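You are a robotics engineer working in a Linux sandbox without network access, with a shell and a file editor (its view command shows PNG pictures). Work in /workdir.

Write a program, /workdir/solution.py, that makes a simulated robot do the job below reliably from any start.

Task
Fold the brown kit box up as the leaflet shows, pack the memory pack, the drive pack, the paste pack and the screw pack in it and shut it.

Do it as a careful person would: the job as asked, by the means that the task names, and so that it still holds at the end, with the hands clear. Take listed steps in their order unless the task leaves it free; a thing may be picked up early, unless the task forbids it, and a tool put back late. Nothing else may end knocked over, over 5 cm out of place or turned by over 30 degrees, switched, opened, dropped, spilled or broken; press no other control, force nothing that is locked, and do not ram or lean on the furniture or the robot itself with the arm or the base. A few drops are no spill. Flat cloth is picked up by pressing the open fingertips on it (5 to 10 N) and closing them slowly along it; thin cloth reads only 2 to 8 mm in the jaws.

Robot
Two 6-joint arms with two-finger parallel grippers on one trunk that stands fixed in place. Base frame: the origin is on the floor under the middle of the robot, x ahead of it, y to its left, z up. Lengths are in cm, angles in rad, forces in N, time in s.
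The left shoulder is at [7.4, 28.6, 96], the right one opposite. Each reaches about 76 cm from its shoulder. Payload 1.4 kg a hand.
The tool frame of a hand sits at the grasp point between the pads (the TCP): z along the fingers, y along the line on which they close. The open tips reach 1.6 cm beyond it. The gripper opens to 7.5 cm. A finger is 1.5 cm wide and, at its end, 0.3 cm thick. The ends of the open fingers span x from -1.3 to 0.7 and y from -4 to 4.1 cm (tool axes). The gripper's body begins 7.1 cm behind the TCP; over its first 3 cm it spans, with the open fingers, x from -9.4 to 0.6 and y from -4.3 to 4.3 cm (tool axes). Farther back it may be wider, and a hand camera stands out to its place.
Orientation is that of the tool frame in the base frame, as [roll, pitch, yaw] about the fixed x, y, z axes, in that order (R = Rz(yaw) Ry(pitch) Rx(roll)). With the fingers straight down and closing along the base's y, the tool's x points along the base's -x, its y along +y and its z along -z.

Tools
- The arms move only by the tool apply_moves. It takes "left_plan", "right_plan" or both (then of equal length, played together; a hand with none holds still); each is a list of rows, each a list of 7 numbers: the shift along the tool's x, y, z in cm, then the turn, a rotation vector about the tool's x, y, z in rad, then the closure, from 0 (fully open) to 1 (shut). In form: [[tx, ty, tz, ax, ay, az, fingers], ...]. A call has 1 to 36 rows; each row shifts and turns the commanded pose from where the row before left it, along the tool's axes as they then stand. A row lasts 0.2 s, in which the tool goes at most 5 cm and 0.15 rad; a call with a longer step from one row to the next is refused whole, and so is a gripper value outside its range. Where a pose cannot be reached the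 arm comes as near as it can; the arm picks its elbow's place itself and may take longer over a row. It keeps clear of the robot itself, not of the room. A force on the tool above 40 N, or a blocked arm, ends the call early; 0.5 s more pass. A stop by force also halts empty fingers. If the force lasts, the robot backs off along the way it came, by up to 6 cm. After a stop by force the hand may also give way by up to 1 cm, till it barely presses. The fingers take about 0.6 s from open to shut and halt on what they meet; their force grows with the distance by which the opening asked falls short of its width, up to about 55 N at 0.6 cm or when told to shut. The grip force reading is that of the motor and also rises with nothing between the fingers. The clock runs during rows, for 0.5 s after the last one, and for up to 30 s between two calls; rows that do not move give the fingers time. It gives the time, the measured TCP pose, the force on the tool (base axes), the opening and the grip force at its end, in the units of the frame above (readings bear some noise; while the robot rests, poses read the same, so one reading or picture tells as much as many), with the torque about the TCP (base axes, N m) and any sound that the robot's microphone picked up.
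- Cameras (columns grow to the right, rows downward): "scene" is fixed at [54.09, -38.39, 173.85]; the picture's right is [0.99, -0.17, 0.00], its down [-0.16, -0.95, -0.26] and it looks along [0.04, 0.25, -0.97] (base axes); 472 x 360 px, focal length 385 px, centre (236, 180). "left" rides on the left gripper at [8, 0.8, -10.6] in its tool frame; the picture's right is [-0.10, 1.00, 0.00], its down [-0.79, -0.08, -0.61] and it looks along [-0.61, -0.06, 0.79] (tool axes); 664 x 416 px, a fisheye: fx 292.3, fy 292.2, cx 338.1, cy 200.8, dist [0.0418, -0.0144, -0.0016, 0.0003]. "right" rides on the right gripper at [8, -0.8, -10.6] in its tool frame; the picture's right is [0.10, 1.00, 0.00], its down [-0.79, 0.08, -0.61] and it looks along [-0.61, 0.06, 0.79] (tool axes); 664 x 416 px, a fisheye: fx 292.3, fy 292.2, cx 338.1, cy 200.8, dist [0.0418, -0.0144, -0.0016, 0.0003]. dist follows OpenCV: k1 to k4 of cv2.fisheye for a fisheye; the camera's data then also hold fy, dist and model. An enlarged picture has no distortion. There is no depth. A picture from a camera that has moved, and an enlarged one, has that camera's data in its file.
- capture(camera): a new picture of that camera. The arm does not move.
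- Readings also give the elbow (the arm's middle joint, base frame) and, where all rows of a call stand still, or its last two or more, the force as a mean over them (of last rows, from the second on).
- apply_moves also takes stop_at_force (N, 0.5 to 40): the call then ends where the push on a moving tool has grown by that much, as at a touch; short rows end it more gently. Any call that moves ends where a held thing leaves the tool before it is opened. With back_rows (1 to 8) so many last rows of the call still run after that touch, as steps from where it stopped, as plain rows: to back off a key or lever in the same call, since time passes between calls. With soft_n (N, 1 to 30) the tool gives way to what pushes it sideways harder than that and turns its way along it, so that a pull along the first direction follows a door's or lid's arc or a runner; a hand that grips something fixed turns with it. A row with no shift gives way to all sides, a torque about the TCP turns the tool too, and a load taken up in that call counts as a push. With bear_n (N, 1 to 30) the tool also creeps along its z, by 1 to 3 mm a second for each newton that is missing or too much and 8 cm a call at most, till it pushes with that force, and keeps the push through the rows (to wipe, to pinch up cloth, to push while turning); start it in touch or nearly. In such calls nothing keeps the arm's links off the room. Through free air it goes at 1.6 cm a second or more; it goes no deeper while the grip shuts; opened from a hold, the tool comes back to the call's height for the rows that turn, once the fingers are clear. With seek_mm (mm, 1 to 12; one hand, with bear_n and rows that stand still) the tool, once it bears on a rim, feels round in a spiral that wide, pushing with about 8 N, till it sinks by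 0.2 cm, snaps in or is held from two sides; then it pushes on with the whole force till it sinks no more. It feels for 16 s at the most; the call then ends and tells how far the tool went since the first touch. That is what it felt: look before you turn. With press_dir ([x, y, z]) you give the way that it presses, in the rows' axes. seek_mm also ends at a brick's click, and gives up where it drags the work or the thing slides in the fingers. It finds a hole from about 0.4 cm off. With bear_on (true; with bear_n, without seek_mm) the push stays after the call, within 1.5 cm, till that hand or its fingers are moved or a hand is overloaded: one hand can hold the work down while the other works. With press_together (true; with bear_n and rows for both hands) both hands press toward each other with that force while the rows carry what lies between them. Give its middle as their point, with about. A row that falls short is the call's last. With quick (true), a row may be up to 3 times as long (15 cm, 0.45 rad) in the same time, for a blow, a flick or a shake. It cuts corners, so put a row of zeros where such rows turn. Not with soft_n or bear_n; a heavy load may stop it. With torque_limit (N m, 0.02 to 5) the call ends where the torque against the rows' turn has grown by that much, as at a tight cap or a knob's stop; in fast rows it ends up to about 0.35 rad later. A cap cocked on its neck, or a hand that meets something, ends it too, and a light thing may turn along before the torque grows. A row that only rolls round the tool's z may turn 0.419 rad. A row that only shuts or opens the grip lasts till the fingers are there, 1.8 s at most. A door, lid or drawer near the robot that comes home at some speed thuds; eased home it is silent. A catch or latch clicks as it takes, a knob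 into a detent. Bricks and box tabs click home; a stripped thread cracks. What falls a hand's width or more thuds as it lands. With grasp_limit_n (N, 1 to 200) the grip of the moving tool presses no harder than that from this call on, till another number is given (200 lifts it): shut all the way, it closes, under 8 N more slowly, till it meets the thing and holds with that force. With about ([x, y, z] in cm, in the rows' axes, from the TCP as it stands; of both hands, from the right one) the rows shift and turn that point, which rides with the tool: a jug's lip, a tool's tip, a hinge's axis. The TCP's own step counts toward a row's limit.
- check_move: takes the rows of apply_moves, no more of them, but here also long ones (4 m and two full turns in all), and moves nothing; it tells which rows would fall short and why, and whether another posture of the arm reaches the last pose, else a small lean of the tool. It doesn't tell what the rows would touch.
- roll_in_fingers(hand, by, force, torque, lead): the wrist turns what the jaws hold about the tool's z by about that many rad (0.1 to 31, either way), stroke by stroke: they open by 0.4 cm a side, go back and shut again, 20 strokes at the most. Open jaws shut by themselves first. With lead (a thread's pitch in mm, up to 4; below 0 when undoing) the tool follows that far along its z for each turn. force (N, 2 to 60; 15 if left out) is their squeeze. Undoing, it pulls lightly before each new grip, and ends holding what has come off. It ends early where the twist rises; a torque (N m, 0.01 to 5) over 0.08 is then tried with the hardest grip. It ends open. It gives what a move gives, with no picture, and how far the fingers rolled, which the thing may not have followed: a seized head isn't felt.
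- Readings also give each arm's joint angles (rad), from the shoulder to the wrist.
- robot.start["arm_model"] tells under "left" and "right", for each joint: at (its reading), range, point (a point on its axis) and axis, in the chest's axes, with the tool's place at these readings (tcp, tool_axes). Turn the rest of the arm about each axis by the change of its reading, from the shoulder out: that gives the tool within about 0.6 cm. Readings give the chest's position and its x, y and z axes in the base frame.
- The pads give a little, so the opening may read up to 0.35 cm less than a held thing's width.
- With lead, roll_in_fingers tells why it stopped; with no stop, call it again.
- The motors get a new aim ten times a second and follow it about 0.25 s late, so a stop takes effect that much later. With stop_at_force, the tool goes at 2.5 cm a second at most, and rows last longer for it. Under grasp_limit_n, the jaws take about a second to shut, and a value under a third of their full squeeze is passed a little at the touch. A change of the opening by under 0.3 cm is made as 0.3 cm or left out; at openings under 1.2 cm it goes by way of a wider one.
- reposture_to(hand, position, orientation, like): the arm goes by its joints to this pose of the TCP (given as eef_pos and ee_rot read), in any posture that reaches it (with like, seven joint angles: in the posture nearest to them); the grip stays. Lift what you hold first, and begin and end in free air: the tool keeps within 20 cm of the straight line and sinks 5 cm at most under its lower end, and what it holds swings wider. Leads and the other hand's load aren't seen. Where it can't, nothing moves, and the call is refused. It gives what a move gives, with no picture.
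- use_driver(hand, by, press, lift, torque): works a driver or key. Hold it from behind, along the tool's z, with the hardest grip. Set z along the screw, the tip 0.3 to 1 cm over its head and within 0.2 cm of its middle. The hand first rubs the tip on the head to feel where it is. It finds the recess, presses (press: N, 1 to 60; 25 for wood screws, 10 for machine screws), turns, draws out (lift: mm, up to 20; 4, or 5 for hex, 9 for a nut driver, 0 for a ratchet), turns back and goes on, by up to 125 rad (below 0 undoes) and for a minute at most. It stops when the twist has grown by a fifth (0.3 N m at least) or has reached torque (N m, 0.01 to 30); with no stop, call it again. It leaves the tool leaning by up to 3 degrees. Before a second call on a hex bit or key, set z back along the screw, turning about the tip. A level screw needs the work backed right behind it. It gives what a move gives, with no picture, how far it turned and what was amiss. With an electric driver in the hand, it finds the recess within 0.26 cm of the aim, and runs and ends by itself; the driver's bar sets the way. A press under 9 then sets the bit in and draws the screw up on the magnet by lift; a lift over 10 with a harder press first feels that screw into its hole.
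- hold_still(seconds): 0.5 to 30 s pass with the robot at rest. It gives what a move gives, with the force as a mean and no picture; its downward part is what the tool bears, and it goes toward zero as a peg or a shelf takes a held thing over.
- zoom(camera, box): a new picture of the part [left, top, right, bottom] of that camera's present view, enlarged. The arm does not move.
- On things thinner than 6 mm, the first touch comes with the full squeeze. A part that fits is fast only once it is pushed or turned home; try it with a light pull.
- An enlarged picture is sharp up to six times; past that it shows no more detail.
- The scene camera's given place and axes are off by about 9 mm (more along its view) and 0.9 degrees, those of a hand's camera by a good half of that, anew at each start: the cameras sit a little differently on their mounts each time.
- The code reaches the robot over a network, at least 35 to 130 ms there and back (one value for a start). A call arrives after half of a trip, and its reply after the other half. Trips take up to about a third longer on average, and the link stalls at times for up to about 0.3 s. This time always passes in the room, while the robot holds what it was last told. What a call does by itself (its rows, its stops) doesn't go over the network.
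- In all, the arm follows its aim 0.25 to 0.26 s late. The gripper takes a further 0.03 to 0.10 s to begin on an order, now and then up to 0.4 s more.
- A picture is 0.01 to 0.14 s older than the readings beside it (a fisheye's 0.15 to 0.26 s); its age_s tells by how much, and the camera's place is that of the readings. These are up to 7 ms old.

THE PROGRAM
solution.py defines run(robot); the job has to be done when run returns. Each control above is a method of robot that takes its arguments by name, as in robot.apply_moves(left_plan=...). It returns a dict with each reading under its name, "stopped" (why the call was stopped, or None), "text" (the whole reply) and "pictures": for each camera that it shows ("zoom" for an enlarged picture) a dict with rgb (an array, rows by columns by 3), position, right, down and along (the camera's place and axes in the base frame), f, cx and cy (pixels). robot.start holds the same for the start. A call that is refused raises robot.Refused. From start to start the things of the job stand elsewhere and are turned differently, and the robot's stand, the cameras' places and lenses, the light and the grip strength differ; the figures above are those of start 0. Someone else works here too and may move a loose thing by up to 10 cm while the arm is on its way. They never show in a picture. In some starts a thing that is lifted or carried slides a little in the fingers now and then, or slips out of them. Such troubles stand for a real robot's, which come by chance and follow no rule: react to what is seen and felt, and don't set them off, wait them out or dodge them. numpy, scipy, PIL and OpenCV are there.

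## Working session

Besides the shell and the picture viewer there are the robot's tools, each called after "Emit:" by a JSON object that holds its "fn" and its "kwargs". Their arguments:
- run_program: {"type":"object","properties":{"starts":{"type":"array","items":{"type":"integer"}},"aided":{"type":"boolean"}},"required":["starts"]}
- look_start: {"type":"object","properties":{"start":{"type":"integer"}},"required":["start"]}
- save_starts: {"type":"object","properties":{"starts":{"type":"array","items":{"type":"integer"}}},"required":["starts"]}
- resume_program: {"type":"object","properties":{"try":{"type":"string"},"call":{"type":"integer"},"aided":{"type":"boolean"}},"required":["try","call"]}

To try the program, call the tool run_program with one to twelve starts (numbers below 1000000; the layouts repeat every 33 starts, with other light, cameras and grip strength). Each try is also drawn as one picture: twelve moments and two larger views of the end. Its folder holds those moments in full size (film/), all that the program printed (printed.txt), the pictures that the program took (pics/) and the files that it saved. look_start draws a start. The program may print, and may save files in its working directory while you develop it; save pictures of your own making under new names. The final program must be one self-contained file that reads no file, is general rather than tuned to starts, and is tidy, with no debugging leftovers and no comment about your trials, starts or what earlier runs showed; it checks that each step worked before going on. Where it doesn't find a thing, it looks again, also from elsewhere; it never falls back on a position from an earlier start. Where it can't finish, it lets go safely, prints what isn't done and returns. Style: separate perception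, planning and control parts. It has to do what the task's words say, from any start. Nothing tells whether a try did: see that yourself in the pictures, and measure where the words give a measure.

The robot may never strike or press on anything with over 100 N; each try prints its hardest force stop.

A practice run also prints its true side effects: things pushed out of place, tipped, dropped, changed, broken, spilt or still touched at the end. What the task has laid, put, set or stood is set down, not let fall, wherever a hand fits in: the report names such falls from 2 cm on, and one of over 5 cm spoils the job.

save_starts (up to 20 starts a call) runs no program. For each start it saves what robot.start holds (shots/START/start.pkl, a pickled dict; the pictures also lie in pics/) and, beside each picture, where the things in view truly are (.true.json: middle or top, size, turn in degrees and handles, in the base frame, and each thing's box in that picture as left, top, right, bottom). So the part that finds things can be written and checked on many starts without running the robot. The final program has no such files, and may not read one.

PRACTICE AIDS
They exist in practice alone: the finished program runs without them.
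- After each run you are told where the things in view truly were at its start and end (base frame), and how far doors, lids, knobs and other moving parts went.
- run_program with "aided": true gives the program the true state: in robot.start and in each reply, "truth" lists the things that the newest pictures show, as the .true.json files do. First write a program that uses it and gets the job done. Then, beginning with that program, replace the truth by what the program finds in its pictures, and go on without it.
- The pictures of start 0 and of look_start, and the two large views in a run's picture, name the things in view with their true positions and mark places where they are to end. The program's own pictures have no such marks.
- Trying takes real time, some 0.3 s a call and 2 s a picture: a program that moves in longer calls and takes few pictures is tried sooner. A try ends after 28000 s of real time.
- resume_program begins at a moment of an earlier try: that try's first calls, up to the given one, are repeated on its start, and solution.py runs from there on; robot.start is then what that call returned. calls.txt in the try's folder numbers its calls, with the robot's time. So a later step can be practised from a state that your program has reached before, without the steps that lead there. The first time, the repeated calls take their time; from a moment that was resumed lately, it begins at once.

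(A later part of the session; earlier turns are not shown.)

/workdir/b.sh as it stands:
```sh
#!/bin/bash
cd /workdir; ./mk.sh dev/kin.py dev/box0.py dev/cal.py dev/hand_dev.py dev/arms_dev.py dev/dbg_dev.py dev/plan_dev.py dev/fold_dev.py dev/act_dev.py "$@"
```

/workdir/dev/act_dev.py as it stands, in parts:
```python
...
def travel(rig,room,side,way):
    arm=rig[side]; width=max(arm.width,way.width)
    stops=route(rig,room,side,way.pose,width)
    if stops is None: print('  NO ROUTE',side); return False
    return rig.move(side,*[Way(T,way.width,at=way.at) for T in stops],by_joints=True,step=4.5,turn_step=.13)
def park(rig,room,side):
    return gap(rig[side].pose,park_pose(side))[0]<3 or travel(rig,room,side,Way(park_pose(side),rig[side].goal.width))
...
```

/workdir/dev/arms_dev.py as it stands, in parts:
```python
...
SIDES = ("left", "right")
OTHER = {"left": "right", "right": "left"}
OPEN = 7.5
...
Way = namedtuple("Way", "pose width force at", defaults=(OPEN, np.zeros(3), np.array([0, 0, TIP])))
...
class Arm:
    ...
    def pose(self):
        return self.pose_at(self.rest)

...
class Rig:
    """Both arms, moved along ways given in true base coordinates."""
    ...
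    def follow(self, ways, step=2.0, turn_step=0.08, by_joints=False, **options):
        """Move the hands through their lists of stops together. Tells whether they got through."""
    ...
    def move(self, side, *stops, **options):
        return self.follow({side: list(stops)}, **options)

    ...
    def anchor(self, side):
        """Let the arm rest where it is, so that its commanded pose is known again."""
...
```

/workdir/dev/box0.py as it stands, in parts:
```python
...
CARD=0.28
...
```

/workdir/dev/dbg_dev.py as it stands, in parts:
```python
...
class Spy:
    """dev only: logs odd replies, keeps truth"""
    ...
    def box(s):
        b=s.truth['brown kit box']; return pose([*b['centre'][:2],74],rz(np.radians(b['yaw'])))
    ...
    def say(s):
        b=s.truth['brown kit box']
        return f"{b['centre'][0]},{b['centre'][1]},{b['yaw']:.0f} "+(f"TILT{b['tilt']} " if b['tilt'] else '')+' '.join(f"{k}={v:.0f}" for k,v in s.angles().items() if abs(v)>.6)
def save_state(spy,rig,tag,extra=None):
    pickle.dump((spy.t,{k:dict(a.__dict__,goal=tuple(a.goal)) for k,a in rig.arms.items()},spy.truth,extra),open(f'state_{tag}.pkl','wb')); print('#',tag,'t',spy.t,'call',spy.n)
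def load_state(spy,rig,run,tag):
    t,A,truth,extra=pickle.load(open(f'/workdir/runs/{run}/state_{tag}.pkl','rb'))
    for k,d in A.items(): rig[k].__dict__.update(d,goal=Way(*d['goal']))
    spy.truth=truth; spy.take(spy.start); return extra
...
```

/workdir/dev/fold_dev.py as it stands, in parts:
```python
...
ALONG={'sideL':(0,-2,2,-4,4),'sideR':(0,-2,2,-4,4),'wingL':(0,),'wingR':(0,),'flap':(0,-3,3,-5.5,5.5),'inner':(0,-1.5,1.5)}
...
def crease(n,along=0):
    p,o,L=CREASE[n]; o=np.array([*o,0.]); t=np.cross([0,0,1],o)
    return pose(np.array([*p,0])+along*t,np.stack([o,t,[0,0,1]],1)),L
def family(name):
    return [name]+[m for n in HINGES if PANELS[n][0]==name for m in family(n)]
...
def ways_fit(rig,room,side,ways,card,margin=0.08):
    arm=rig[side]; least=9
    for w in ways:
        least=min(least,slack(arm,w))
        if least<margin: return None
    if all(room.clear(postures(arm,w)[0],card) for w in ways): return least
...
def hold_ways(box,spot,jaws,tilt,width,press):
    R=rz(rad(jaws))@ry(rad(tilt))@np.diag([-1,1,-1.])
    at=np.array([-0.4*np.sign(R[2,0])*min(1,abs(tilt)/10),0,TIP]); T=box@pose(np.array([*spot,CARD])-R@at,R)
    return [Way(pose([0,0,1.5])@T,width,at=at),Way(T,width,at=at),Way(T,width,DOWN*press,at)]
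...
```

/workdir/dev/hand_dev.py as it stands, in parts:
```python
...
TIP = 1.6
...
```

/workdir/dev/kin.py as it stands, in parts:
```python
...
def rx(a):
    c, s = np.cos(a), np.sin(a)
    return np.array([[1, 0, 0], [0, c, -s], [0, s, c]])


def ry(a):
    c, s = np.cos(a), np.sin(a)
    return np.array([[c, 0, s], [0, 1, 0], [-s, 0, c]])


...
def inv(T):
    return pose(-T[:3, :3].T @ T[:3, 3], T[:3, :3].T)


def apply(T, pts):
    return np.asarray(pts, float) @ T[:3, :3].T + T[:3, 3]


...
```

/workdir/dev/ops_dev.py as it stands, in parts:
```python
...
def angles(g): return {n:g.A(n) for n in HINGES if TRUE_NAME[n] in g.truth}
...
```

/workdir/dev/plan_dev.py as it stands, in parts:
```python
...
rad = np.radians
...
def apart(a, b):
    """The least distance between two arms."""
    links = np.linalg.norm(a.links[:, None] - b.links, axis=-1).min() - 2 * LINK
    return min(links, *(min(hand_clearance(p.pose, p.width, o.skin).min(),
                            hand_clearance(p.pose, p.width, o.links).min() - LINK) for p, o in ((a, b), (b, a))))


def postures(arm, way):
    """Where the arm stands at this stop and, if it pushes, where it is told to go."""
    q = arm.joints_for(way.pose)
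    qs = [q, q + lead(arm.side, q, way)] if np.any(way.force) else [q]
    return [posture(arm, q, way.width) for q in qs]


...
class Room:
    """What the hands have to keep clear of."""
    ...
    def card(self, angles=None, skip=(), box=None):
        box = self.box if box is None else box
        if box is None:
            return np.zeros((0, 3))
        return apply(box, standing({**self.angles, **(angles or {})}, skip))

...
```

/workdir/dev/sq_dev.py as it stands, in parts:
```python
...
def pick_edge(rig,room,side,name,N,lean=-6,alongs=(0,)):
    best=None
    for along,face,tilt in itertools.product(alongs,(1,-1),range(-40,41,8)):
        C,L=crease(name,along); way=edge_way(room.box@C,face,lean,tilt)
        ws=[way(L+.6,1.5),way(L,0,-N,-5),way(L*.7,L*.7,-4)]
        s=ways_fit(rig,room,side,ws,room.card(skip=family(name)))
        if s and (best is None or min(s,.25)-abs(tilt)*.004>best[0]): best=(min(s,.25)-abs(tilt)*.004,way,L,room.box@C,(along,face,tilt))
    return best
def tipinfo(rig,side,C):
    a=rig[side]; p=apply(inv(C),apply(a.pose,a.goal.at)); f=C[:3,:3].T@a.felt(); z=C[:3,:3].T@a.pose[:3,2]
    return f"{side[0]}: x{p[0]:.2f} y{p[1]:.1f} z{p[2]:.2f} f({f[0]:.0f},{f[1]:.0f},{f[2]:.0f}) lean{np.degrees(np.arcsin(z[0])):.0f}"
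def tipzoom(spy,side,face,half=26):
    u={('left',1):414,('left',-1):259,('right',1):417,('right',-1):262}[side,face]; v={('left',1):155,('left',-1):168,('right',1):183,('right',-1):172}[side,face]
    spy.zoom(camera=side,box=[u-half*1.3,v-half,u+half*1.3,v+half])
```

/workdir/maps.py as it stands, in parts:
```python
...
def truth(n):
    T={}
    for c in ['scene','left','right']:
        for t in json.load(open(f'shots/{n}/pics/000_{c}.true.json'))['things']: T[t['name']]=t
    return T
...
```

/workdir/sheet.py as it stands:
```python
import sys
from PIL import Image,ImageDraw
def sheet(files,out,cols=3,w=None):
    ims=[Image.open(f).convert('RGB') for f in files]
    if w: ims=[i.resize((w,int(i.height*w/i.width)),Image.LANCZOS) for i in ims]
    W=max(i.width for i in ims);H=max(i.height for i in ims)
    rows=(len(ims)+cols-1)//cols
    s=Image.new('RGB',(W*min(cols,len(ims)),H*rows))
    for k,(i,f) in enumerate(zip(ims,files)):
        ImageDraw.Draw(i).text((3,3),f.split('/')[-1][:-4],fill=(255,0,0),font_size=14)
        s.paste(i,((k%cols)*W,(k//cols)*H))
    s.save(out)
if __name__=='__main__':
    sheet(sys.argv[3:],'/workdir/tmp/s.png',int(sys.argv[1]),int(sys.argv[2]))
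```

View /workdir/tmp/s.png

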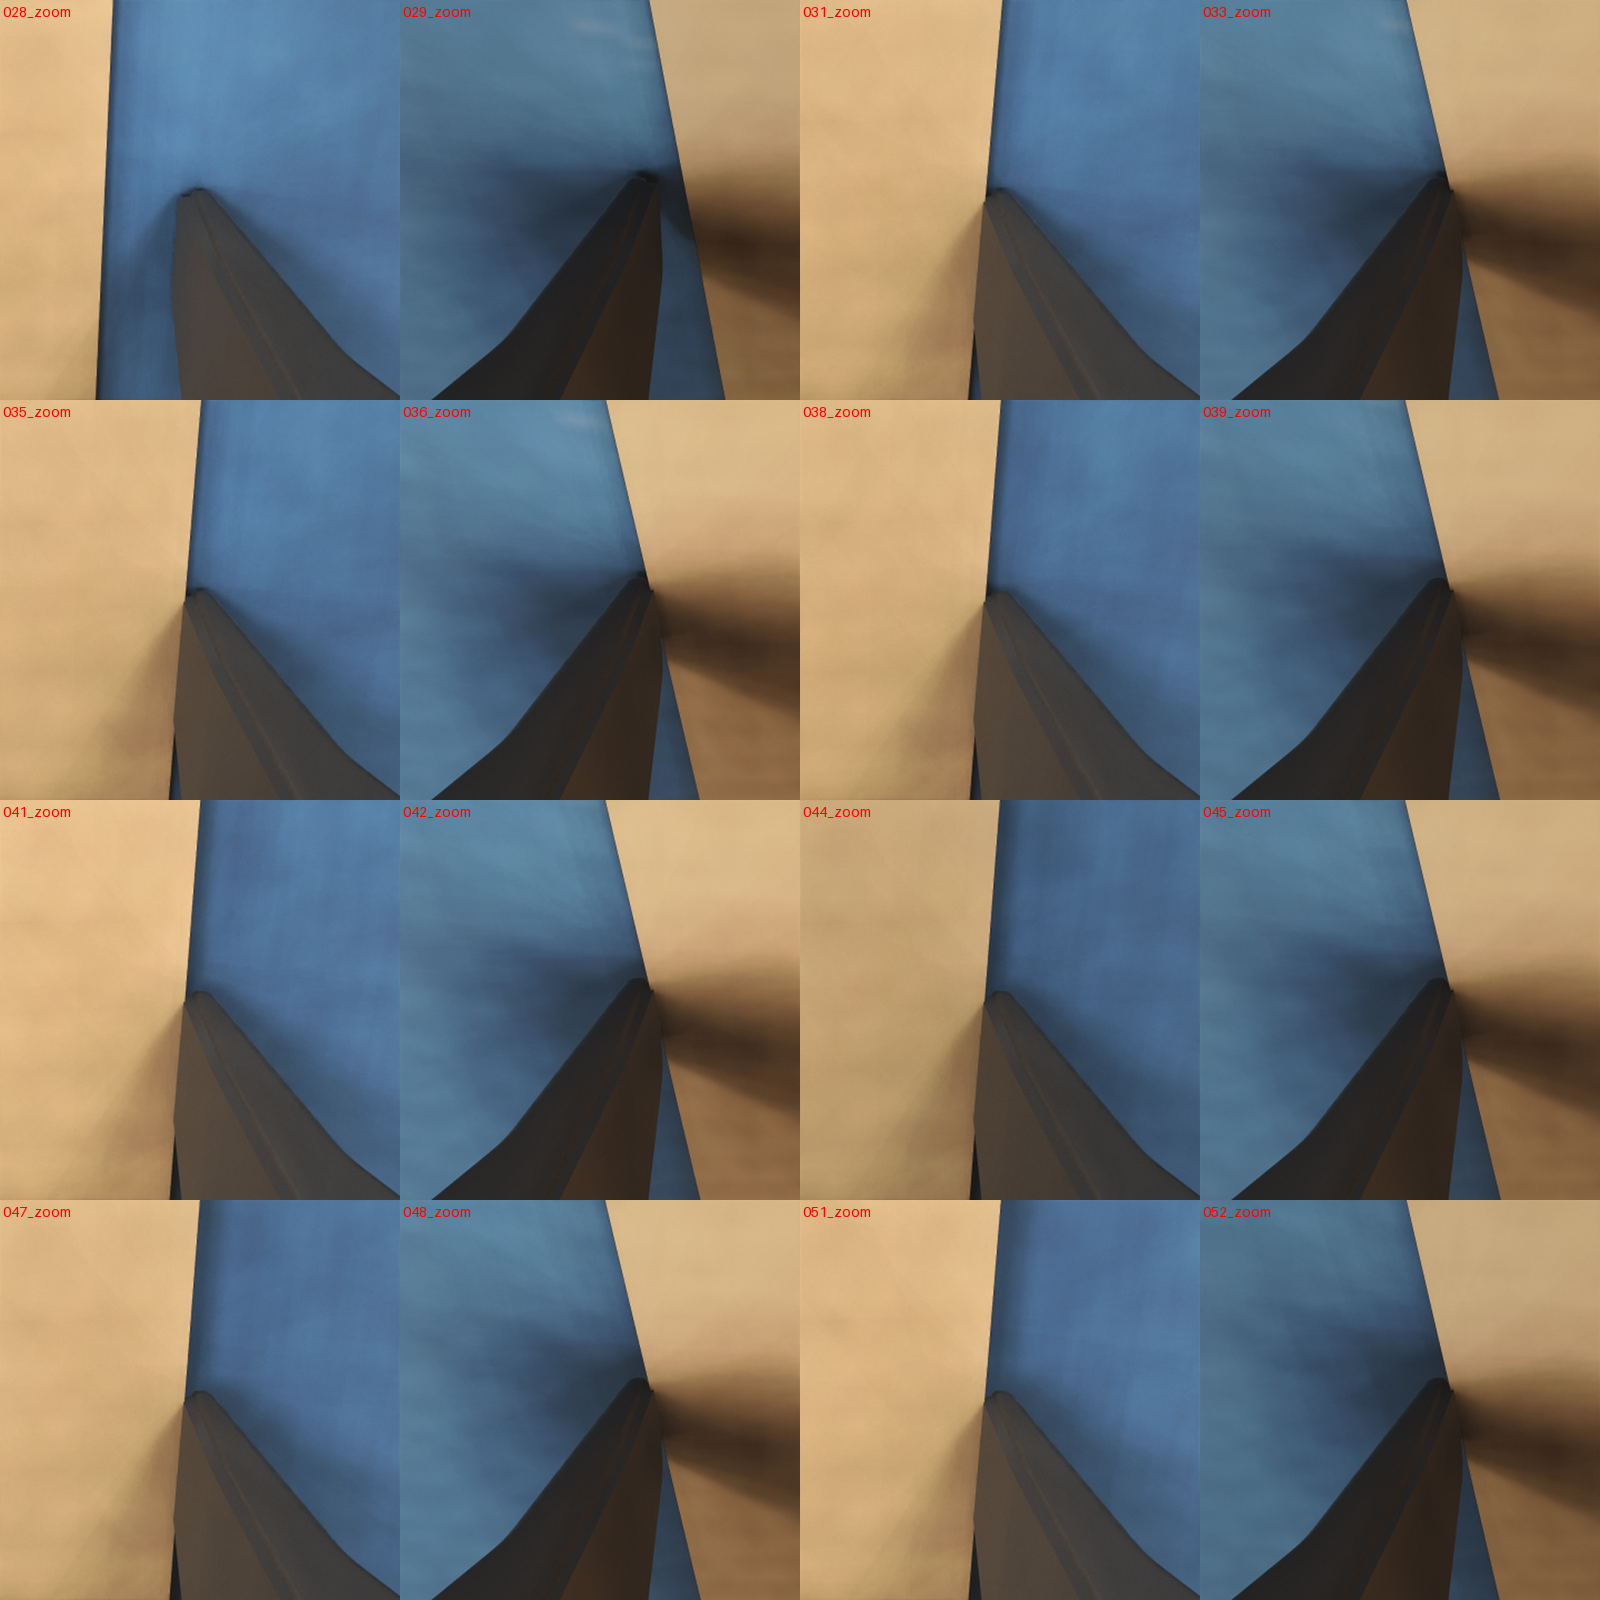

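```bash
cd /workdir; cat > dev/e8.py <<'EOF'
def run(robot):
    spy=Spy(robot); rig=Rig(spy); room=Room(); load_state(spy,rig,'028_start9','down')
    def look(): room.box=spy.box(); room.angles=spy.angles()
    look(); N=13
    P={'left':pick_edge(rig,room,'left','sideL',N),'right':pick_edge(rig,room,'right','sideR',N)}
    L=4.78
    def both(*args,step=.5,tag=''):
        rig.follow({k:[P[k][1](*a) for a in args] for k in SIDES},step=step)
        print(tag,*[tipinfo(rig,k,P[k][3]) for k in SIDES],spy.truth['brown kit box']['centre'][2],spy.angles()['sideL'],spy.angles()['sideR'])
    both((L,0,-6,-5),(L,0,-6,-2),(L,0,-6,0),(L,.7,-6,0))
    for f in (7,8,9,10,11,12,13,15):
        both((L-.06*(f-5),.7,-f,0),tag=f)
        if spy.truth['brown kit box']['centre'][2]<74.35: break
    for k in SIDES: rig.anchor(k)
    both((L+1,2.5),step=1.5); look()
    way,L,C=pick_edge(rig,room,'left','sideL',8)[1:4]
    best=None
    for jaws,tilt in itertools.product(range(0,360,15),(0,-15,15,-28,28)):
        w=hold_ways(room.box,(5,0),jaws,tilt,4,14); s=ways_fit(rig,room,'right',w,room.card())
        if s:
            s=min(apart(postures(rig['right'],w[2])[0],p) for p in postures(rig['left'],way(L*.8,L*.6,-8)))
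            if best is None or s>best[0]: best=(s,w,jaws,tilt)
    print('holder',best[0],best[2:]); w=best[1]
    rig.move('right',w[0],by_joints=True); rig.move('right',*w[1:],step=.6)
    rig.move('left',way(L+.5,1),way(L+.5,0),way(L+.4,0,0,-4),step=.6); save_state(spy,rig,'held')
    N=7; rig.move('left',way(L-.3,0,-N,-4),way(L-.3,0,-N,0),step=.5)
    for a in (0,3,6,10,14,19,25,32,40):
        rig.move('left',way(L*np.cos(rad(a))-.3,L*np.sin(rad(a)),-N,min(a/10,1)*1),step=.5); tipzoom(spy,'left',1)
        print(a,tipinfo(rig,'left',C),spy.say())
        if a>5 and spy.angles()['sideL']<1: break
EOF
./b.sh dev/sq_dev.py dev/e8.py
```

```text
(no output)
```

Emit:
{"fn": "resume_program", "kwargs": {"try": "028_start9", "call": 19, "aided": true}}

```text
start 9: the program ran to its end; ended at 65 s after 34 calls; force stops 0; side effects: kit box is still touched; picture: runs/030_start9/film.png
truly, at the start (base frame, cm): brown kit box middle [45.8, 12.2, 74.1], turned -29.0 degrees; memory pack middle [63.8, -6.5, 75.2], turned -46.0 degrees; brown kit box inside top [45.9, 12.3, 74.3], turned -29.0 degrees; drive pack middle [68.8, -1.6, 75.2], turned -46.0 degrees; paste pack middle [58.7, -11.3, 75.3], turned -46.0 degrees; screw pack middle [53.8, -15.9, 75.3], turned -46.0 degrees; brown kit box left front ear middle [31.5, 10.2, 74.1], turned to -0.0 degrees (shut 90.0, open 0.0); brown kit box left side middle [35.8, 17.8, 74.1], turned to 0.0 degrees (shut 90.0, open 0.0); brown kit box front wall middle [41.7, 4.7, 74.1], turned to -0.0 degrees (shut 90.0, open 0.0); brown kit box wall top middle [40.3, 2.3, 74.1], turned to -0.0 degrees (shut 90.0, open 0.0); brown kit box inner wall middle [39.0, -0.1, 74.1], turned to -0.0 degrees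 (shut 90.0, open 0.0); brown kit box left back ear middle [39.9, 25.2, 74.1], turned to 0.0 degrees (shut 90.0, open 0.0); brown kit box back wall middle [50.0, 19.7, 74.1], turned to -0.0 degrees (shut 90.0, open 0.0); brown kit box right front ear middle [51.7, -1.1, 74.1], turned to -0.0 degrees (shut 90.0, open 0.0); brown kit box left lid wing middle [45.0, 32.0, 74.1], turned to 0.0 degrees (shut 90.0, open 0.0); brown kit box right side middle [55.9, 6.5, 74.1], turned to 0.0 degrees (shut 90.0, open 0.0)
truly, at the end (base frame, cm): brown kit box middle [39.4, 10.6, 74.1], turned -35.0 degrees; memory pack middle [63.8, -6.5, 75.2], turned -46.0 degrees; brown kit box inside top [39.5, 10.8, 74.3], turned -35.0 degrees; drive pack middle [68.8, -1.6, 75.2], turned -46.0 degrees; paste pack middle [58.7, -11.3, 75.3], turned -46.0 degrees; screw pack middle [53.8, -15.9, 75.3], turned -46.0 degrees; brown kit box right side middle [48.9, 4.0, 74.2], turned to 0.0 degrees (shut 90.0, open 0.0); brown kit box front wall middle [34.5, 3.6, 74.2], turned to 0.1 degrees (shut 90.0, open 0.0); brown kit box back wall middle [44.3, 17.7, 74.1], turned to 0.0 degrees (shut 90.0, open 0.0); brown kit box right front ear middle [43.9, -3.1, 74.2], turned to 0.1 degrees (shut 90.0, open 0.0); brown kit box left side middle [29.9, 17.3, 74.3], turned to 4.5 degrees (shut 90.0, open 0.0); brown kit box right back ear middle [53.7, 11.0, 74.2], turned to 0.1 degrees (shut 90.0, open 0.0); brown kit box wall top middle [32.9, 1.4, 74.2], turned to -0.0 degrees (shut 90.0, open 0.0); brown kit box left back ear middle [34.8, 24.2, 74.3], turned to 0.1 degrees (shut 90.0, open 0.0); brown kit box left front ear middle [24.9, 10.1, 74.3], turned to 0.1 degrees (shut 90.0, open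 0.0); brown kit box inner wall middle [31.4, -0.9, 74.2], turned to -0.0 degrees (shut 90.0, open 0.0)
truly, parts that move: brown kit box left front ear turns from 90 (shut) to 0 (open) degrees: -0 at the start, -0 to 0.1 on the way, 0.1 at the end; brown kit box left side turns from 90 (shut) to 0 (open) degrees: 0 at the start, 0 to 18.9 on the way, 4.5 at the end; brown kit box front wall turns from 90 (shut) to 0 (open) degrees: -0 at the start, -0 to 0.2 on the way, 0.1 at the end; brown kit box wall top turns from 90 (shut) to 0 (open) degrees: -0 at the start, -0 to -0 on the way, -0 at the end; brown kit box inner wall turns from 90 (shut) to 0 (open) degrees: -0 at the start, -0 to -0 on the way, -0 at the end; brown kit box left back ear turns from 90 (shut) to 0 (open) degrees: 0 at the start, 0 to 0.1 on the way, 0.1 at the end; brown kit box back wall turns from 90 (shut) to 0 (open) degrees: -0 at the start, -0.3 to -0 on the way, 0 at the end; brown kit box right front ear turns from 90 (shut) to 0 (open) degrees: -0 at the start, -0 to 0.1 on the way, 0.1 at the end
 l: x4.42 y0.1 z0.85 f(-6,-0,-1) lean-7 r: x4.48 y-0.4 z0.13 f(-6,-0,1) lean-6 74.7 0.0 0.0
7 l: x4.46 y0.1 z0.70 f(-7,-0,0) lean-6 r: x4.40 y-0.4 z0.11 f(-7,-0,1) lean-6 74.6 0.0 0.0
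8 l: x4.47 y0.1 z0.66 f(-8,-0,0) lean-6 r: x4.29 y-0.4 z0.11 f(-8,-0,1) lean-6 74.6 0.0 0.0
9 l: x4.38 y0.1 z0.68 f(-9,-0,0) lean-6 r: x4.24 y-0.4 z0.11 f(-9,-1,1) lean-6 74.6 0.0 0.0
10 l: x4.36 y0.1 z0.69 f(-10,-0,0) lean-6 r: x4.15 y-0.3 z0.12 f(-10,-1,1) lean-6 74.6 0.0 0.0
11 l: x4.28 y0.1 z0.73 f(-11,-0,-0) lean-6 r: x4.04 y-0.3 z0.21 f(-11,-0,1) lean-6 74.6 0.0 0.0
  !! 39.3 ['stopped in row 1 (left hand): the arm was blocked (hand on something outside); the commanded pose is now the measured one']
12 l: x1.74 y-0.0 z0.92 f(0,-1,3) lean-4 r: x0.98 y0.2 z0.76 f(-0,0,-1) lean-5 74.2 0.0 0.0
 l: x5.59 y-0.1 z2.65 f(0,0,-1) lean-7 r: x5.92 y0.0 z2.49 f(-0,0,0) lean-5 74.2 0.0 0.0
holder 1.0632017702740177 (345, 28)
# held t 54.9 call 15
0 l: x3.79 y-0.0 z0.12 f(-6,-0,-1) lean-7 39.4,10.7,-35 sideL=1
3 l: x3.78 y-0.1 z0.27 f(-6,-0,1) lean-7 39.4,10.7,-35 sideL=3
6 l: x3.80 y-0.0 z0.51 f(-6,-0,2) lean-7 39.4,10.6,-35 sideL=6
10 l: x3.75 y-0.1 z0.83 f(-6,-0,2) lean-7 39.4,10.6,-35 sideL=10
14 l: x3.65 y-0.0 z1.14 f(-6,-0,2) lean-7 39.4,10.6,-35 sideL=13
19 l: x3.53 y-0.1 z1.60 f(-6,-0,1) lean-7 39.4,10.6,-35 sideL=19
25 l: x-1.37 y-1.0 z3.20 f(-2,1,-1) lean-16 39.4,10.6,-35 sideL=4
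32 l: x-2.84 y-1.0 z4.09 f(0,0,0) lean-19 39.4,10.6,-35 sideL=4
40 l: x-3.29 y-1.0 z4.76 f(-0,0,-1) lean-19 39.4,10.6,-35 sideL=4
```

```bash
cd /workdir; python3 sheet.py 3 400 $(ls runs/030_start9/pics/*zoom.png | head -6)
```

```text
(no output)
```

View /workdir/tmp/s.png

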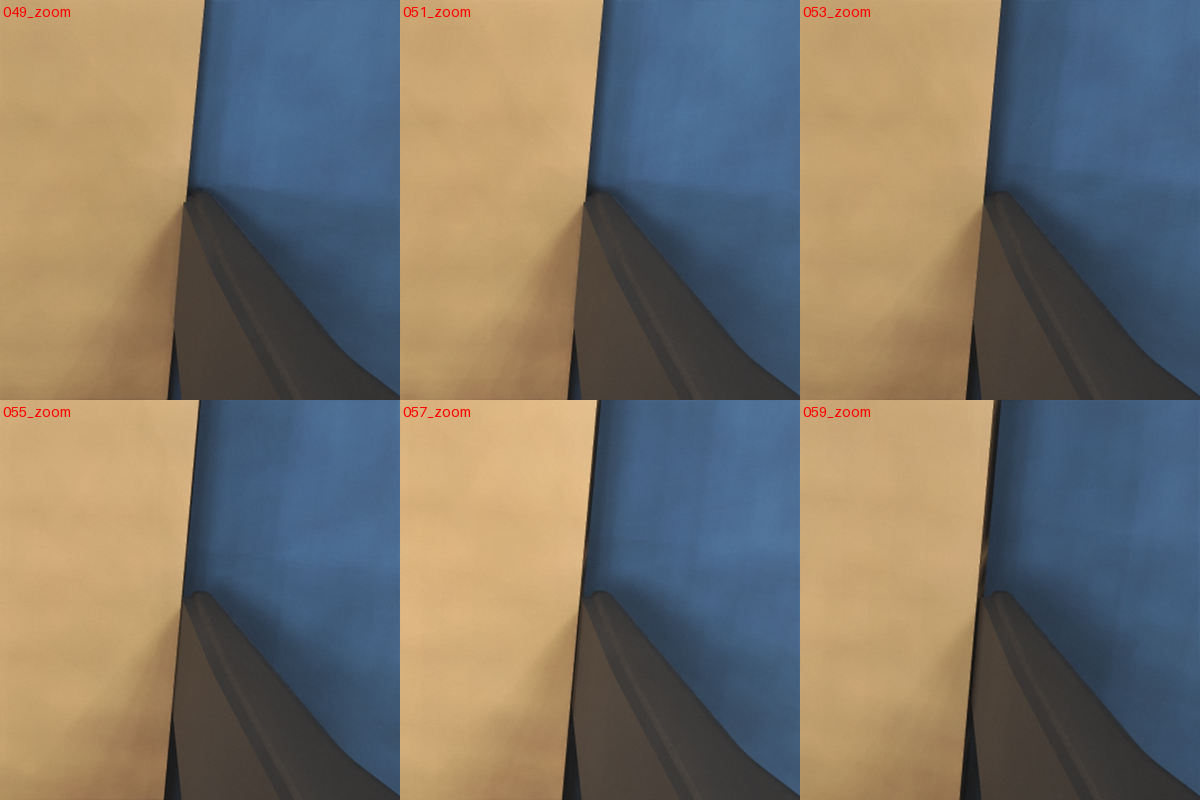

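```bash
cd /workdir
cat >> dev/sq_dev.py <<'EOF'
def jawR(face,lean,tilt): return ry(-rad(lean))@rx(rad(tilt))@np.array([[0,face,0],[face,0,0],[0,0,-1.]])
def tipway(C,face,tilt,finger,x,z,lean,width,fx=0,fz=0,told=None):
    R=jawR(face,lean,tilt); at=np.array([-0.4*np.sign(R[2,0])*min(1,abs(tilt)/10),finger*face*width/2,TIP])
    return Way(C@pose(np.array([x,0,z])-R@at,R),width if told is None else told,C[:3,:3]@[fx,0,fz],at)
def pick_nip(rig,room,name,top,sides=SIDES,d=.8):
    card=room.card(skip=family('top' if name=='inner' else name))
    for cost,side,along,face,tilt in sorted((abs(a)+abs(t)*.7,s,a,f,t) for s in sides for a in ALONG[name] for f in (1,-1) for t in (0,-8,8,-16,16,-24,24)):
        C,L=crease(name,along); C=room.box@C; w=L+d
        ws=[tipway(C,face,tilt,1,L+.5,1,-8,w),tipway(C,face,tilt,-1,-d,CARD,-4,w,0,-15),tipway(C,face,tilt,-1,-d,CARD,top,w,0,-15)]
        if ways_fit(rig,room,side,ws,card): return side,C,L,face,tilt
def nip2(rig,room,spy,name,F,P,d,top,dl=5,sides=SIDES):
    pick=pick_nip(rig,room,name,top,sides)
    if pick is None: return print(name,'no plan')
    side,C,L,face,tilt=pick; arm=rig[side]; w=L+d; W=lambda *a,**k:tipway(C,face,tilt,*a,**k)
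    park(rig,room,OTHER[side]); travel(rig,room,side,W(1,L+.7,1.2,-8,w)); rig.move(side,W(1,L+.6,.4,-8,w)); 
    w=arm.width
    rig.move(side,W(1,L+.6,0,-8,w,told=arm.goal.width),W(1,L+.5,0,-8,w,0,-3,told=arm.goal.width),W(1,L-.4,0,-8,w,-2.5,-3,told=arm.goal.width),step=.4)
    x=apply(inv(C),apply(arm.pose,arm.goal.at))[0]+.1; lean=-np.degrees(CARD/w)-1.3
    rig.move(side,W(-1,x-w,CARD,lean,w,0,-6,told=arm.goal.width),W(-1,x-w,CARD,lean,w,0,-P,told=arm.goal.width),step=.4)
    out=f"{name} {side[0]}{face} t{tilt} F{F} P{P} d{d} w{w} x{x-L:.2f}:"
    for i in range(2): rig.move(side,*[W(-1,x-w,CARD,lean,w,0,-P,told=1.4)]*2,grasp_limit_n=F); out+=f" ({arm.width},{arm.squeeze})"
    w1=arm.width; x0=x-w1; best=0
    for a in np.arange(0,top+1,dl):
        rig.move(side,W(-1,x0,CARD,a,w1,0,-P,told=1.4),step=.5,turn_step=.05); th=spy.angles()[name]+(spy.angles()['top'] if name=='inner' else 0)
        out+=f" {a}:{th:.0f}({arm.width:.2f},{arm.squeeze:.0f})"
        if th<best-2 or (a>6 and th<2): break
        best=max(best,th)
    rig.move(side,W(-1,x0,CARD,a,w1,0,-P/2,told=OPEN),W(-1,x0,CARD+.5,a*.8,w1,told=OPEN),grasp_limit_n=200); rig.anchor(side)
    rig.move(side,W(-1,x0,L+1,a*.5,w1,told=OPEN)); print(out,'->',round(spy.angles()[name]))
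EOF
cat > dev/e8.py <<'EOF'
def run(robot):
    spy=Spy(robot); rig=Rig(spy); room=Room(); load_state(spy,rig,'027_start9','placed')
    def look(): room.box=spy.box(); room.angles=spy.angles()
    look()
    for k in SIDES: park(rig,room,k)
    spy.capture(camera='scene')
    for n,F,P,d in (('sideL',6,15,.8),('sideR',8,15,.8),('wingL',4,15,.8),('wingR',6,15,1.5),('flap',8,15,1.5)):
        look(); nip2(rig,room,spy,n,F,P,d,45)
EOF
./b.sh dev/sq_dev.py dev/e8.py
```

```text
(no output)
```

Emit:
{"fn": "resume_program", "kwargs": {"try": "027_start9", "call": 12, "aided": true}}

```text
start 9: the program ran to its end; ended at 146 s after 69 calls; force stops 0; side effects: none; picture: runs/031_start9/film.png
truly, at the start (base frame, cm): brown kit box middle [45.8, 12.2, 74.1], turned -29.0 degrees; memory pack middle [63.8, -6.5, 75.2], turned -46.0 degrees; brown kit box inside top [45.9, 12.3, 74.3], turned -29.0 degrees; drive pack middle [68.8, -1.6, 75.2], turned -46.0 degrees; paste pack middle [58.7, -11.3, 75.3], turned -46.0 degrees; screw pack middle [53.8, -15.9, 75.3], turned -46.0 degrees; brown kit box left front ear middle [31.5, 10.2, 74.1], turned to -0.0 degrees (shut 90.0, open 0.0); brown kit box left side middle [35.8, 17.8, 74.1], turned to 0.0 degrees (shut 90.0, open 0.0); brown kit box front wall middle [41.7, 4.7, 74.1], turned to -0.0 degrees (shut 90.0, open 0.0); brown kit box wall top middle [40.3, 2.3, 74.1], turned to -0.0 degrees (shut 90.0, open 0.0); brown kit box inner wall middle [39.0, -0.1, 74.1], turned to -0.0 degrees (shut 90.0, open 0.0); brown kit box left back ear middle [39.9, 25.2, 74.1], turned to 0.0 degrees (shut 90.0, open 0.0); brown kit box back wall middle [50.0, 19.7, 74.1], turned to -0.0 degrees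 (shut 90.0, open 0.0); brown kit box right front ear middle [51.7, -1.1, 74.1], turned to -0.0 degrees (shut 90.0, open 0.0); brown kit box left lid wing middle [45.0, 32.0, 74.1], turned to 0.0 degrees (shut 90.0, open 0.0); brown kit box right side middle [55.9, 6.5, 74.1], turned to 0.0 degrees (shut 90.0, open 0.0)
truly, at the end (base frame, cm): brown kit box middle [37.8, 11.2, 74.2], turned -37.0 degrees; memory pack middle [63.8, -6.5, 75.2], turned -46.0 degrees; brown kit box inside top [37.9, 11.4, 74.3], turned -37.0 degrees; drive pack middle [68.8, -1.6, 75.2], turned -46.0 degrees; paste pack middle [58.7, -11.3, 75.3], turned -46.0 degrees; screw pack middle [53.8, -15.9, 75.3], turned -46.0 degrees; brown kit box lid flap middle [52.5, 30.5, 74.2], turned to 0.6 degrees (shut 90.0, open 0.0); brown kit box lid middle [47.9, 24.4, 74.2], turned to 0.0 degrees (shut 90.0, open 0.0); brown kit box left lid wing middle [39.7, 31.0, 74.2], turned to 0.1 degrees (shut 90.0, open 0.0); brown kit box right lid wing middle [56.3, 18.3, 74.5], turned to 10.8 degrees (shut 90.0, open 0.0); brown kit box back wall middle [43.0, 18.1, 74.1], turned to 0.0 degrees (shut 90.0, open 0.0); brown kit box left back ear middle [33.8, 25.0, 74.2], turned to 0.0 degrees (shut 90.0, open 0.0); brown kit box right back ear middle [52.1, 11.0, 74.2], turned to 0.0 degrees (shut 90.0, open 0.0); brown kit box left side middle [28.6, 18.3, 74.2], turned to 0.0 degrees (shut 90.0, open 0.0); brown kit box right side middle [46.9, 4.2, 74.2], turned to 0.2 degrees (shut 90.0, open 0.0); brown kit box front wall middle [32.5, 4.4, 74.2], turned to -0.0 degrees (shut 90.0, open 0.0)
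truly, parts that move: brown kit box left front ear turns from 90 (shut) to 0 (open) degrees: -0 at the start, -0 to -0 on the way, 0 at the end; brown kit box left side turns from 90 (shut) to 0 (open) degrees: 0 at the start, 0 to 12.3 on the way, 0 at the end; brown kit box front wall turns from 90 (shut) to 0 (open) degrees: -0 at the start, -0 to -0 on the way, -0 at the end; brown kit box wall top turns from 90 (shut) to 0 (open) degrees: -0 at the start, -0 to -0 on the way, 0 at the end; brown kit box inner wall turns from 90 (shut) to 0 (open) degrees: -0 at the start, -0 to -0 on the way, 0 at the end; brown kit box left back ear turns from 90 (shut) to 0 (open) degrees: 0 at the start, 0 to 0 on the way, 0 at the end; brown kit box back wall turns from 90 (shut) to 0 (open) degrees: -0 at the start, -0 to -0 on the way, 0 at the end; brown kit box right front ear turns from 90 (shut) to 0 (open) degrees: -0 at the start, -0 to -0 on the way, 0 at the end
sideL r1 t-8 F6 P15 d0.8 w5.6 x0.00: (5.42,7.9) (5.42,8.0) 0:2(5.42,7) 5:7(5.40,7) 10:12(5.38,5) 15:0(3.66,0) -> 0
sideR r-1 t8 F8 P15 d0.8 w5.5 x-0.81: (5.08,6.5) (5.08,7.1) 0:0(5.06,6) 5:0(3.38,0) 10:0(1.32,0) -> 0
wingL l1 t-24 F4 P15 d0.8 w4.7 x0.61: (4.4,3.0) (4.4,2.6) 0:0(3.44,3) 5:0(1.52,0) 10:0(1.48,0) -> 0
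  !! 119.9 ['stopped in row 2 (left hand): the arm was blocked (hand on something outside); the commanded pose is now the measured one']
wingR l1 t16 F6 P15 d1.5 w5.4 x-0.06: (4.82,3.9) (4.82,3.6) 0:4(4.82,3) 5:10(4.58,9) 10:15(4.56,7) 15:21(4.52,6) 20:26(4.28,6) 25:32(4.24,4) 30:11(1.36,0) -> 11
flap l1 t0 F8 P15 d1.5 w5.36 x0.04: (5.16,8.0) (5.16,8.1) 0:4(5.16,8) 5:10(5.12,6) 10:1(4.70,0) -> 1
```

```bash
cd /workdir
python3 maps.py > /dev/null
```

```text
(no output)
```

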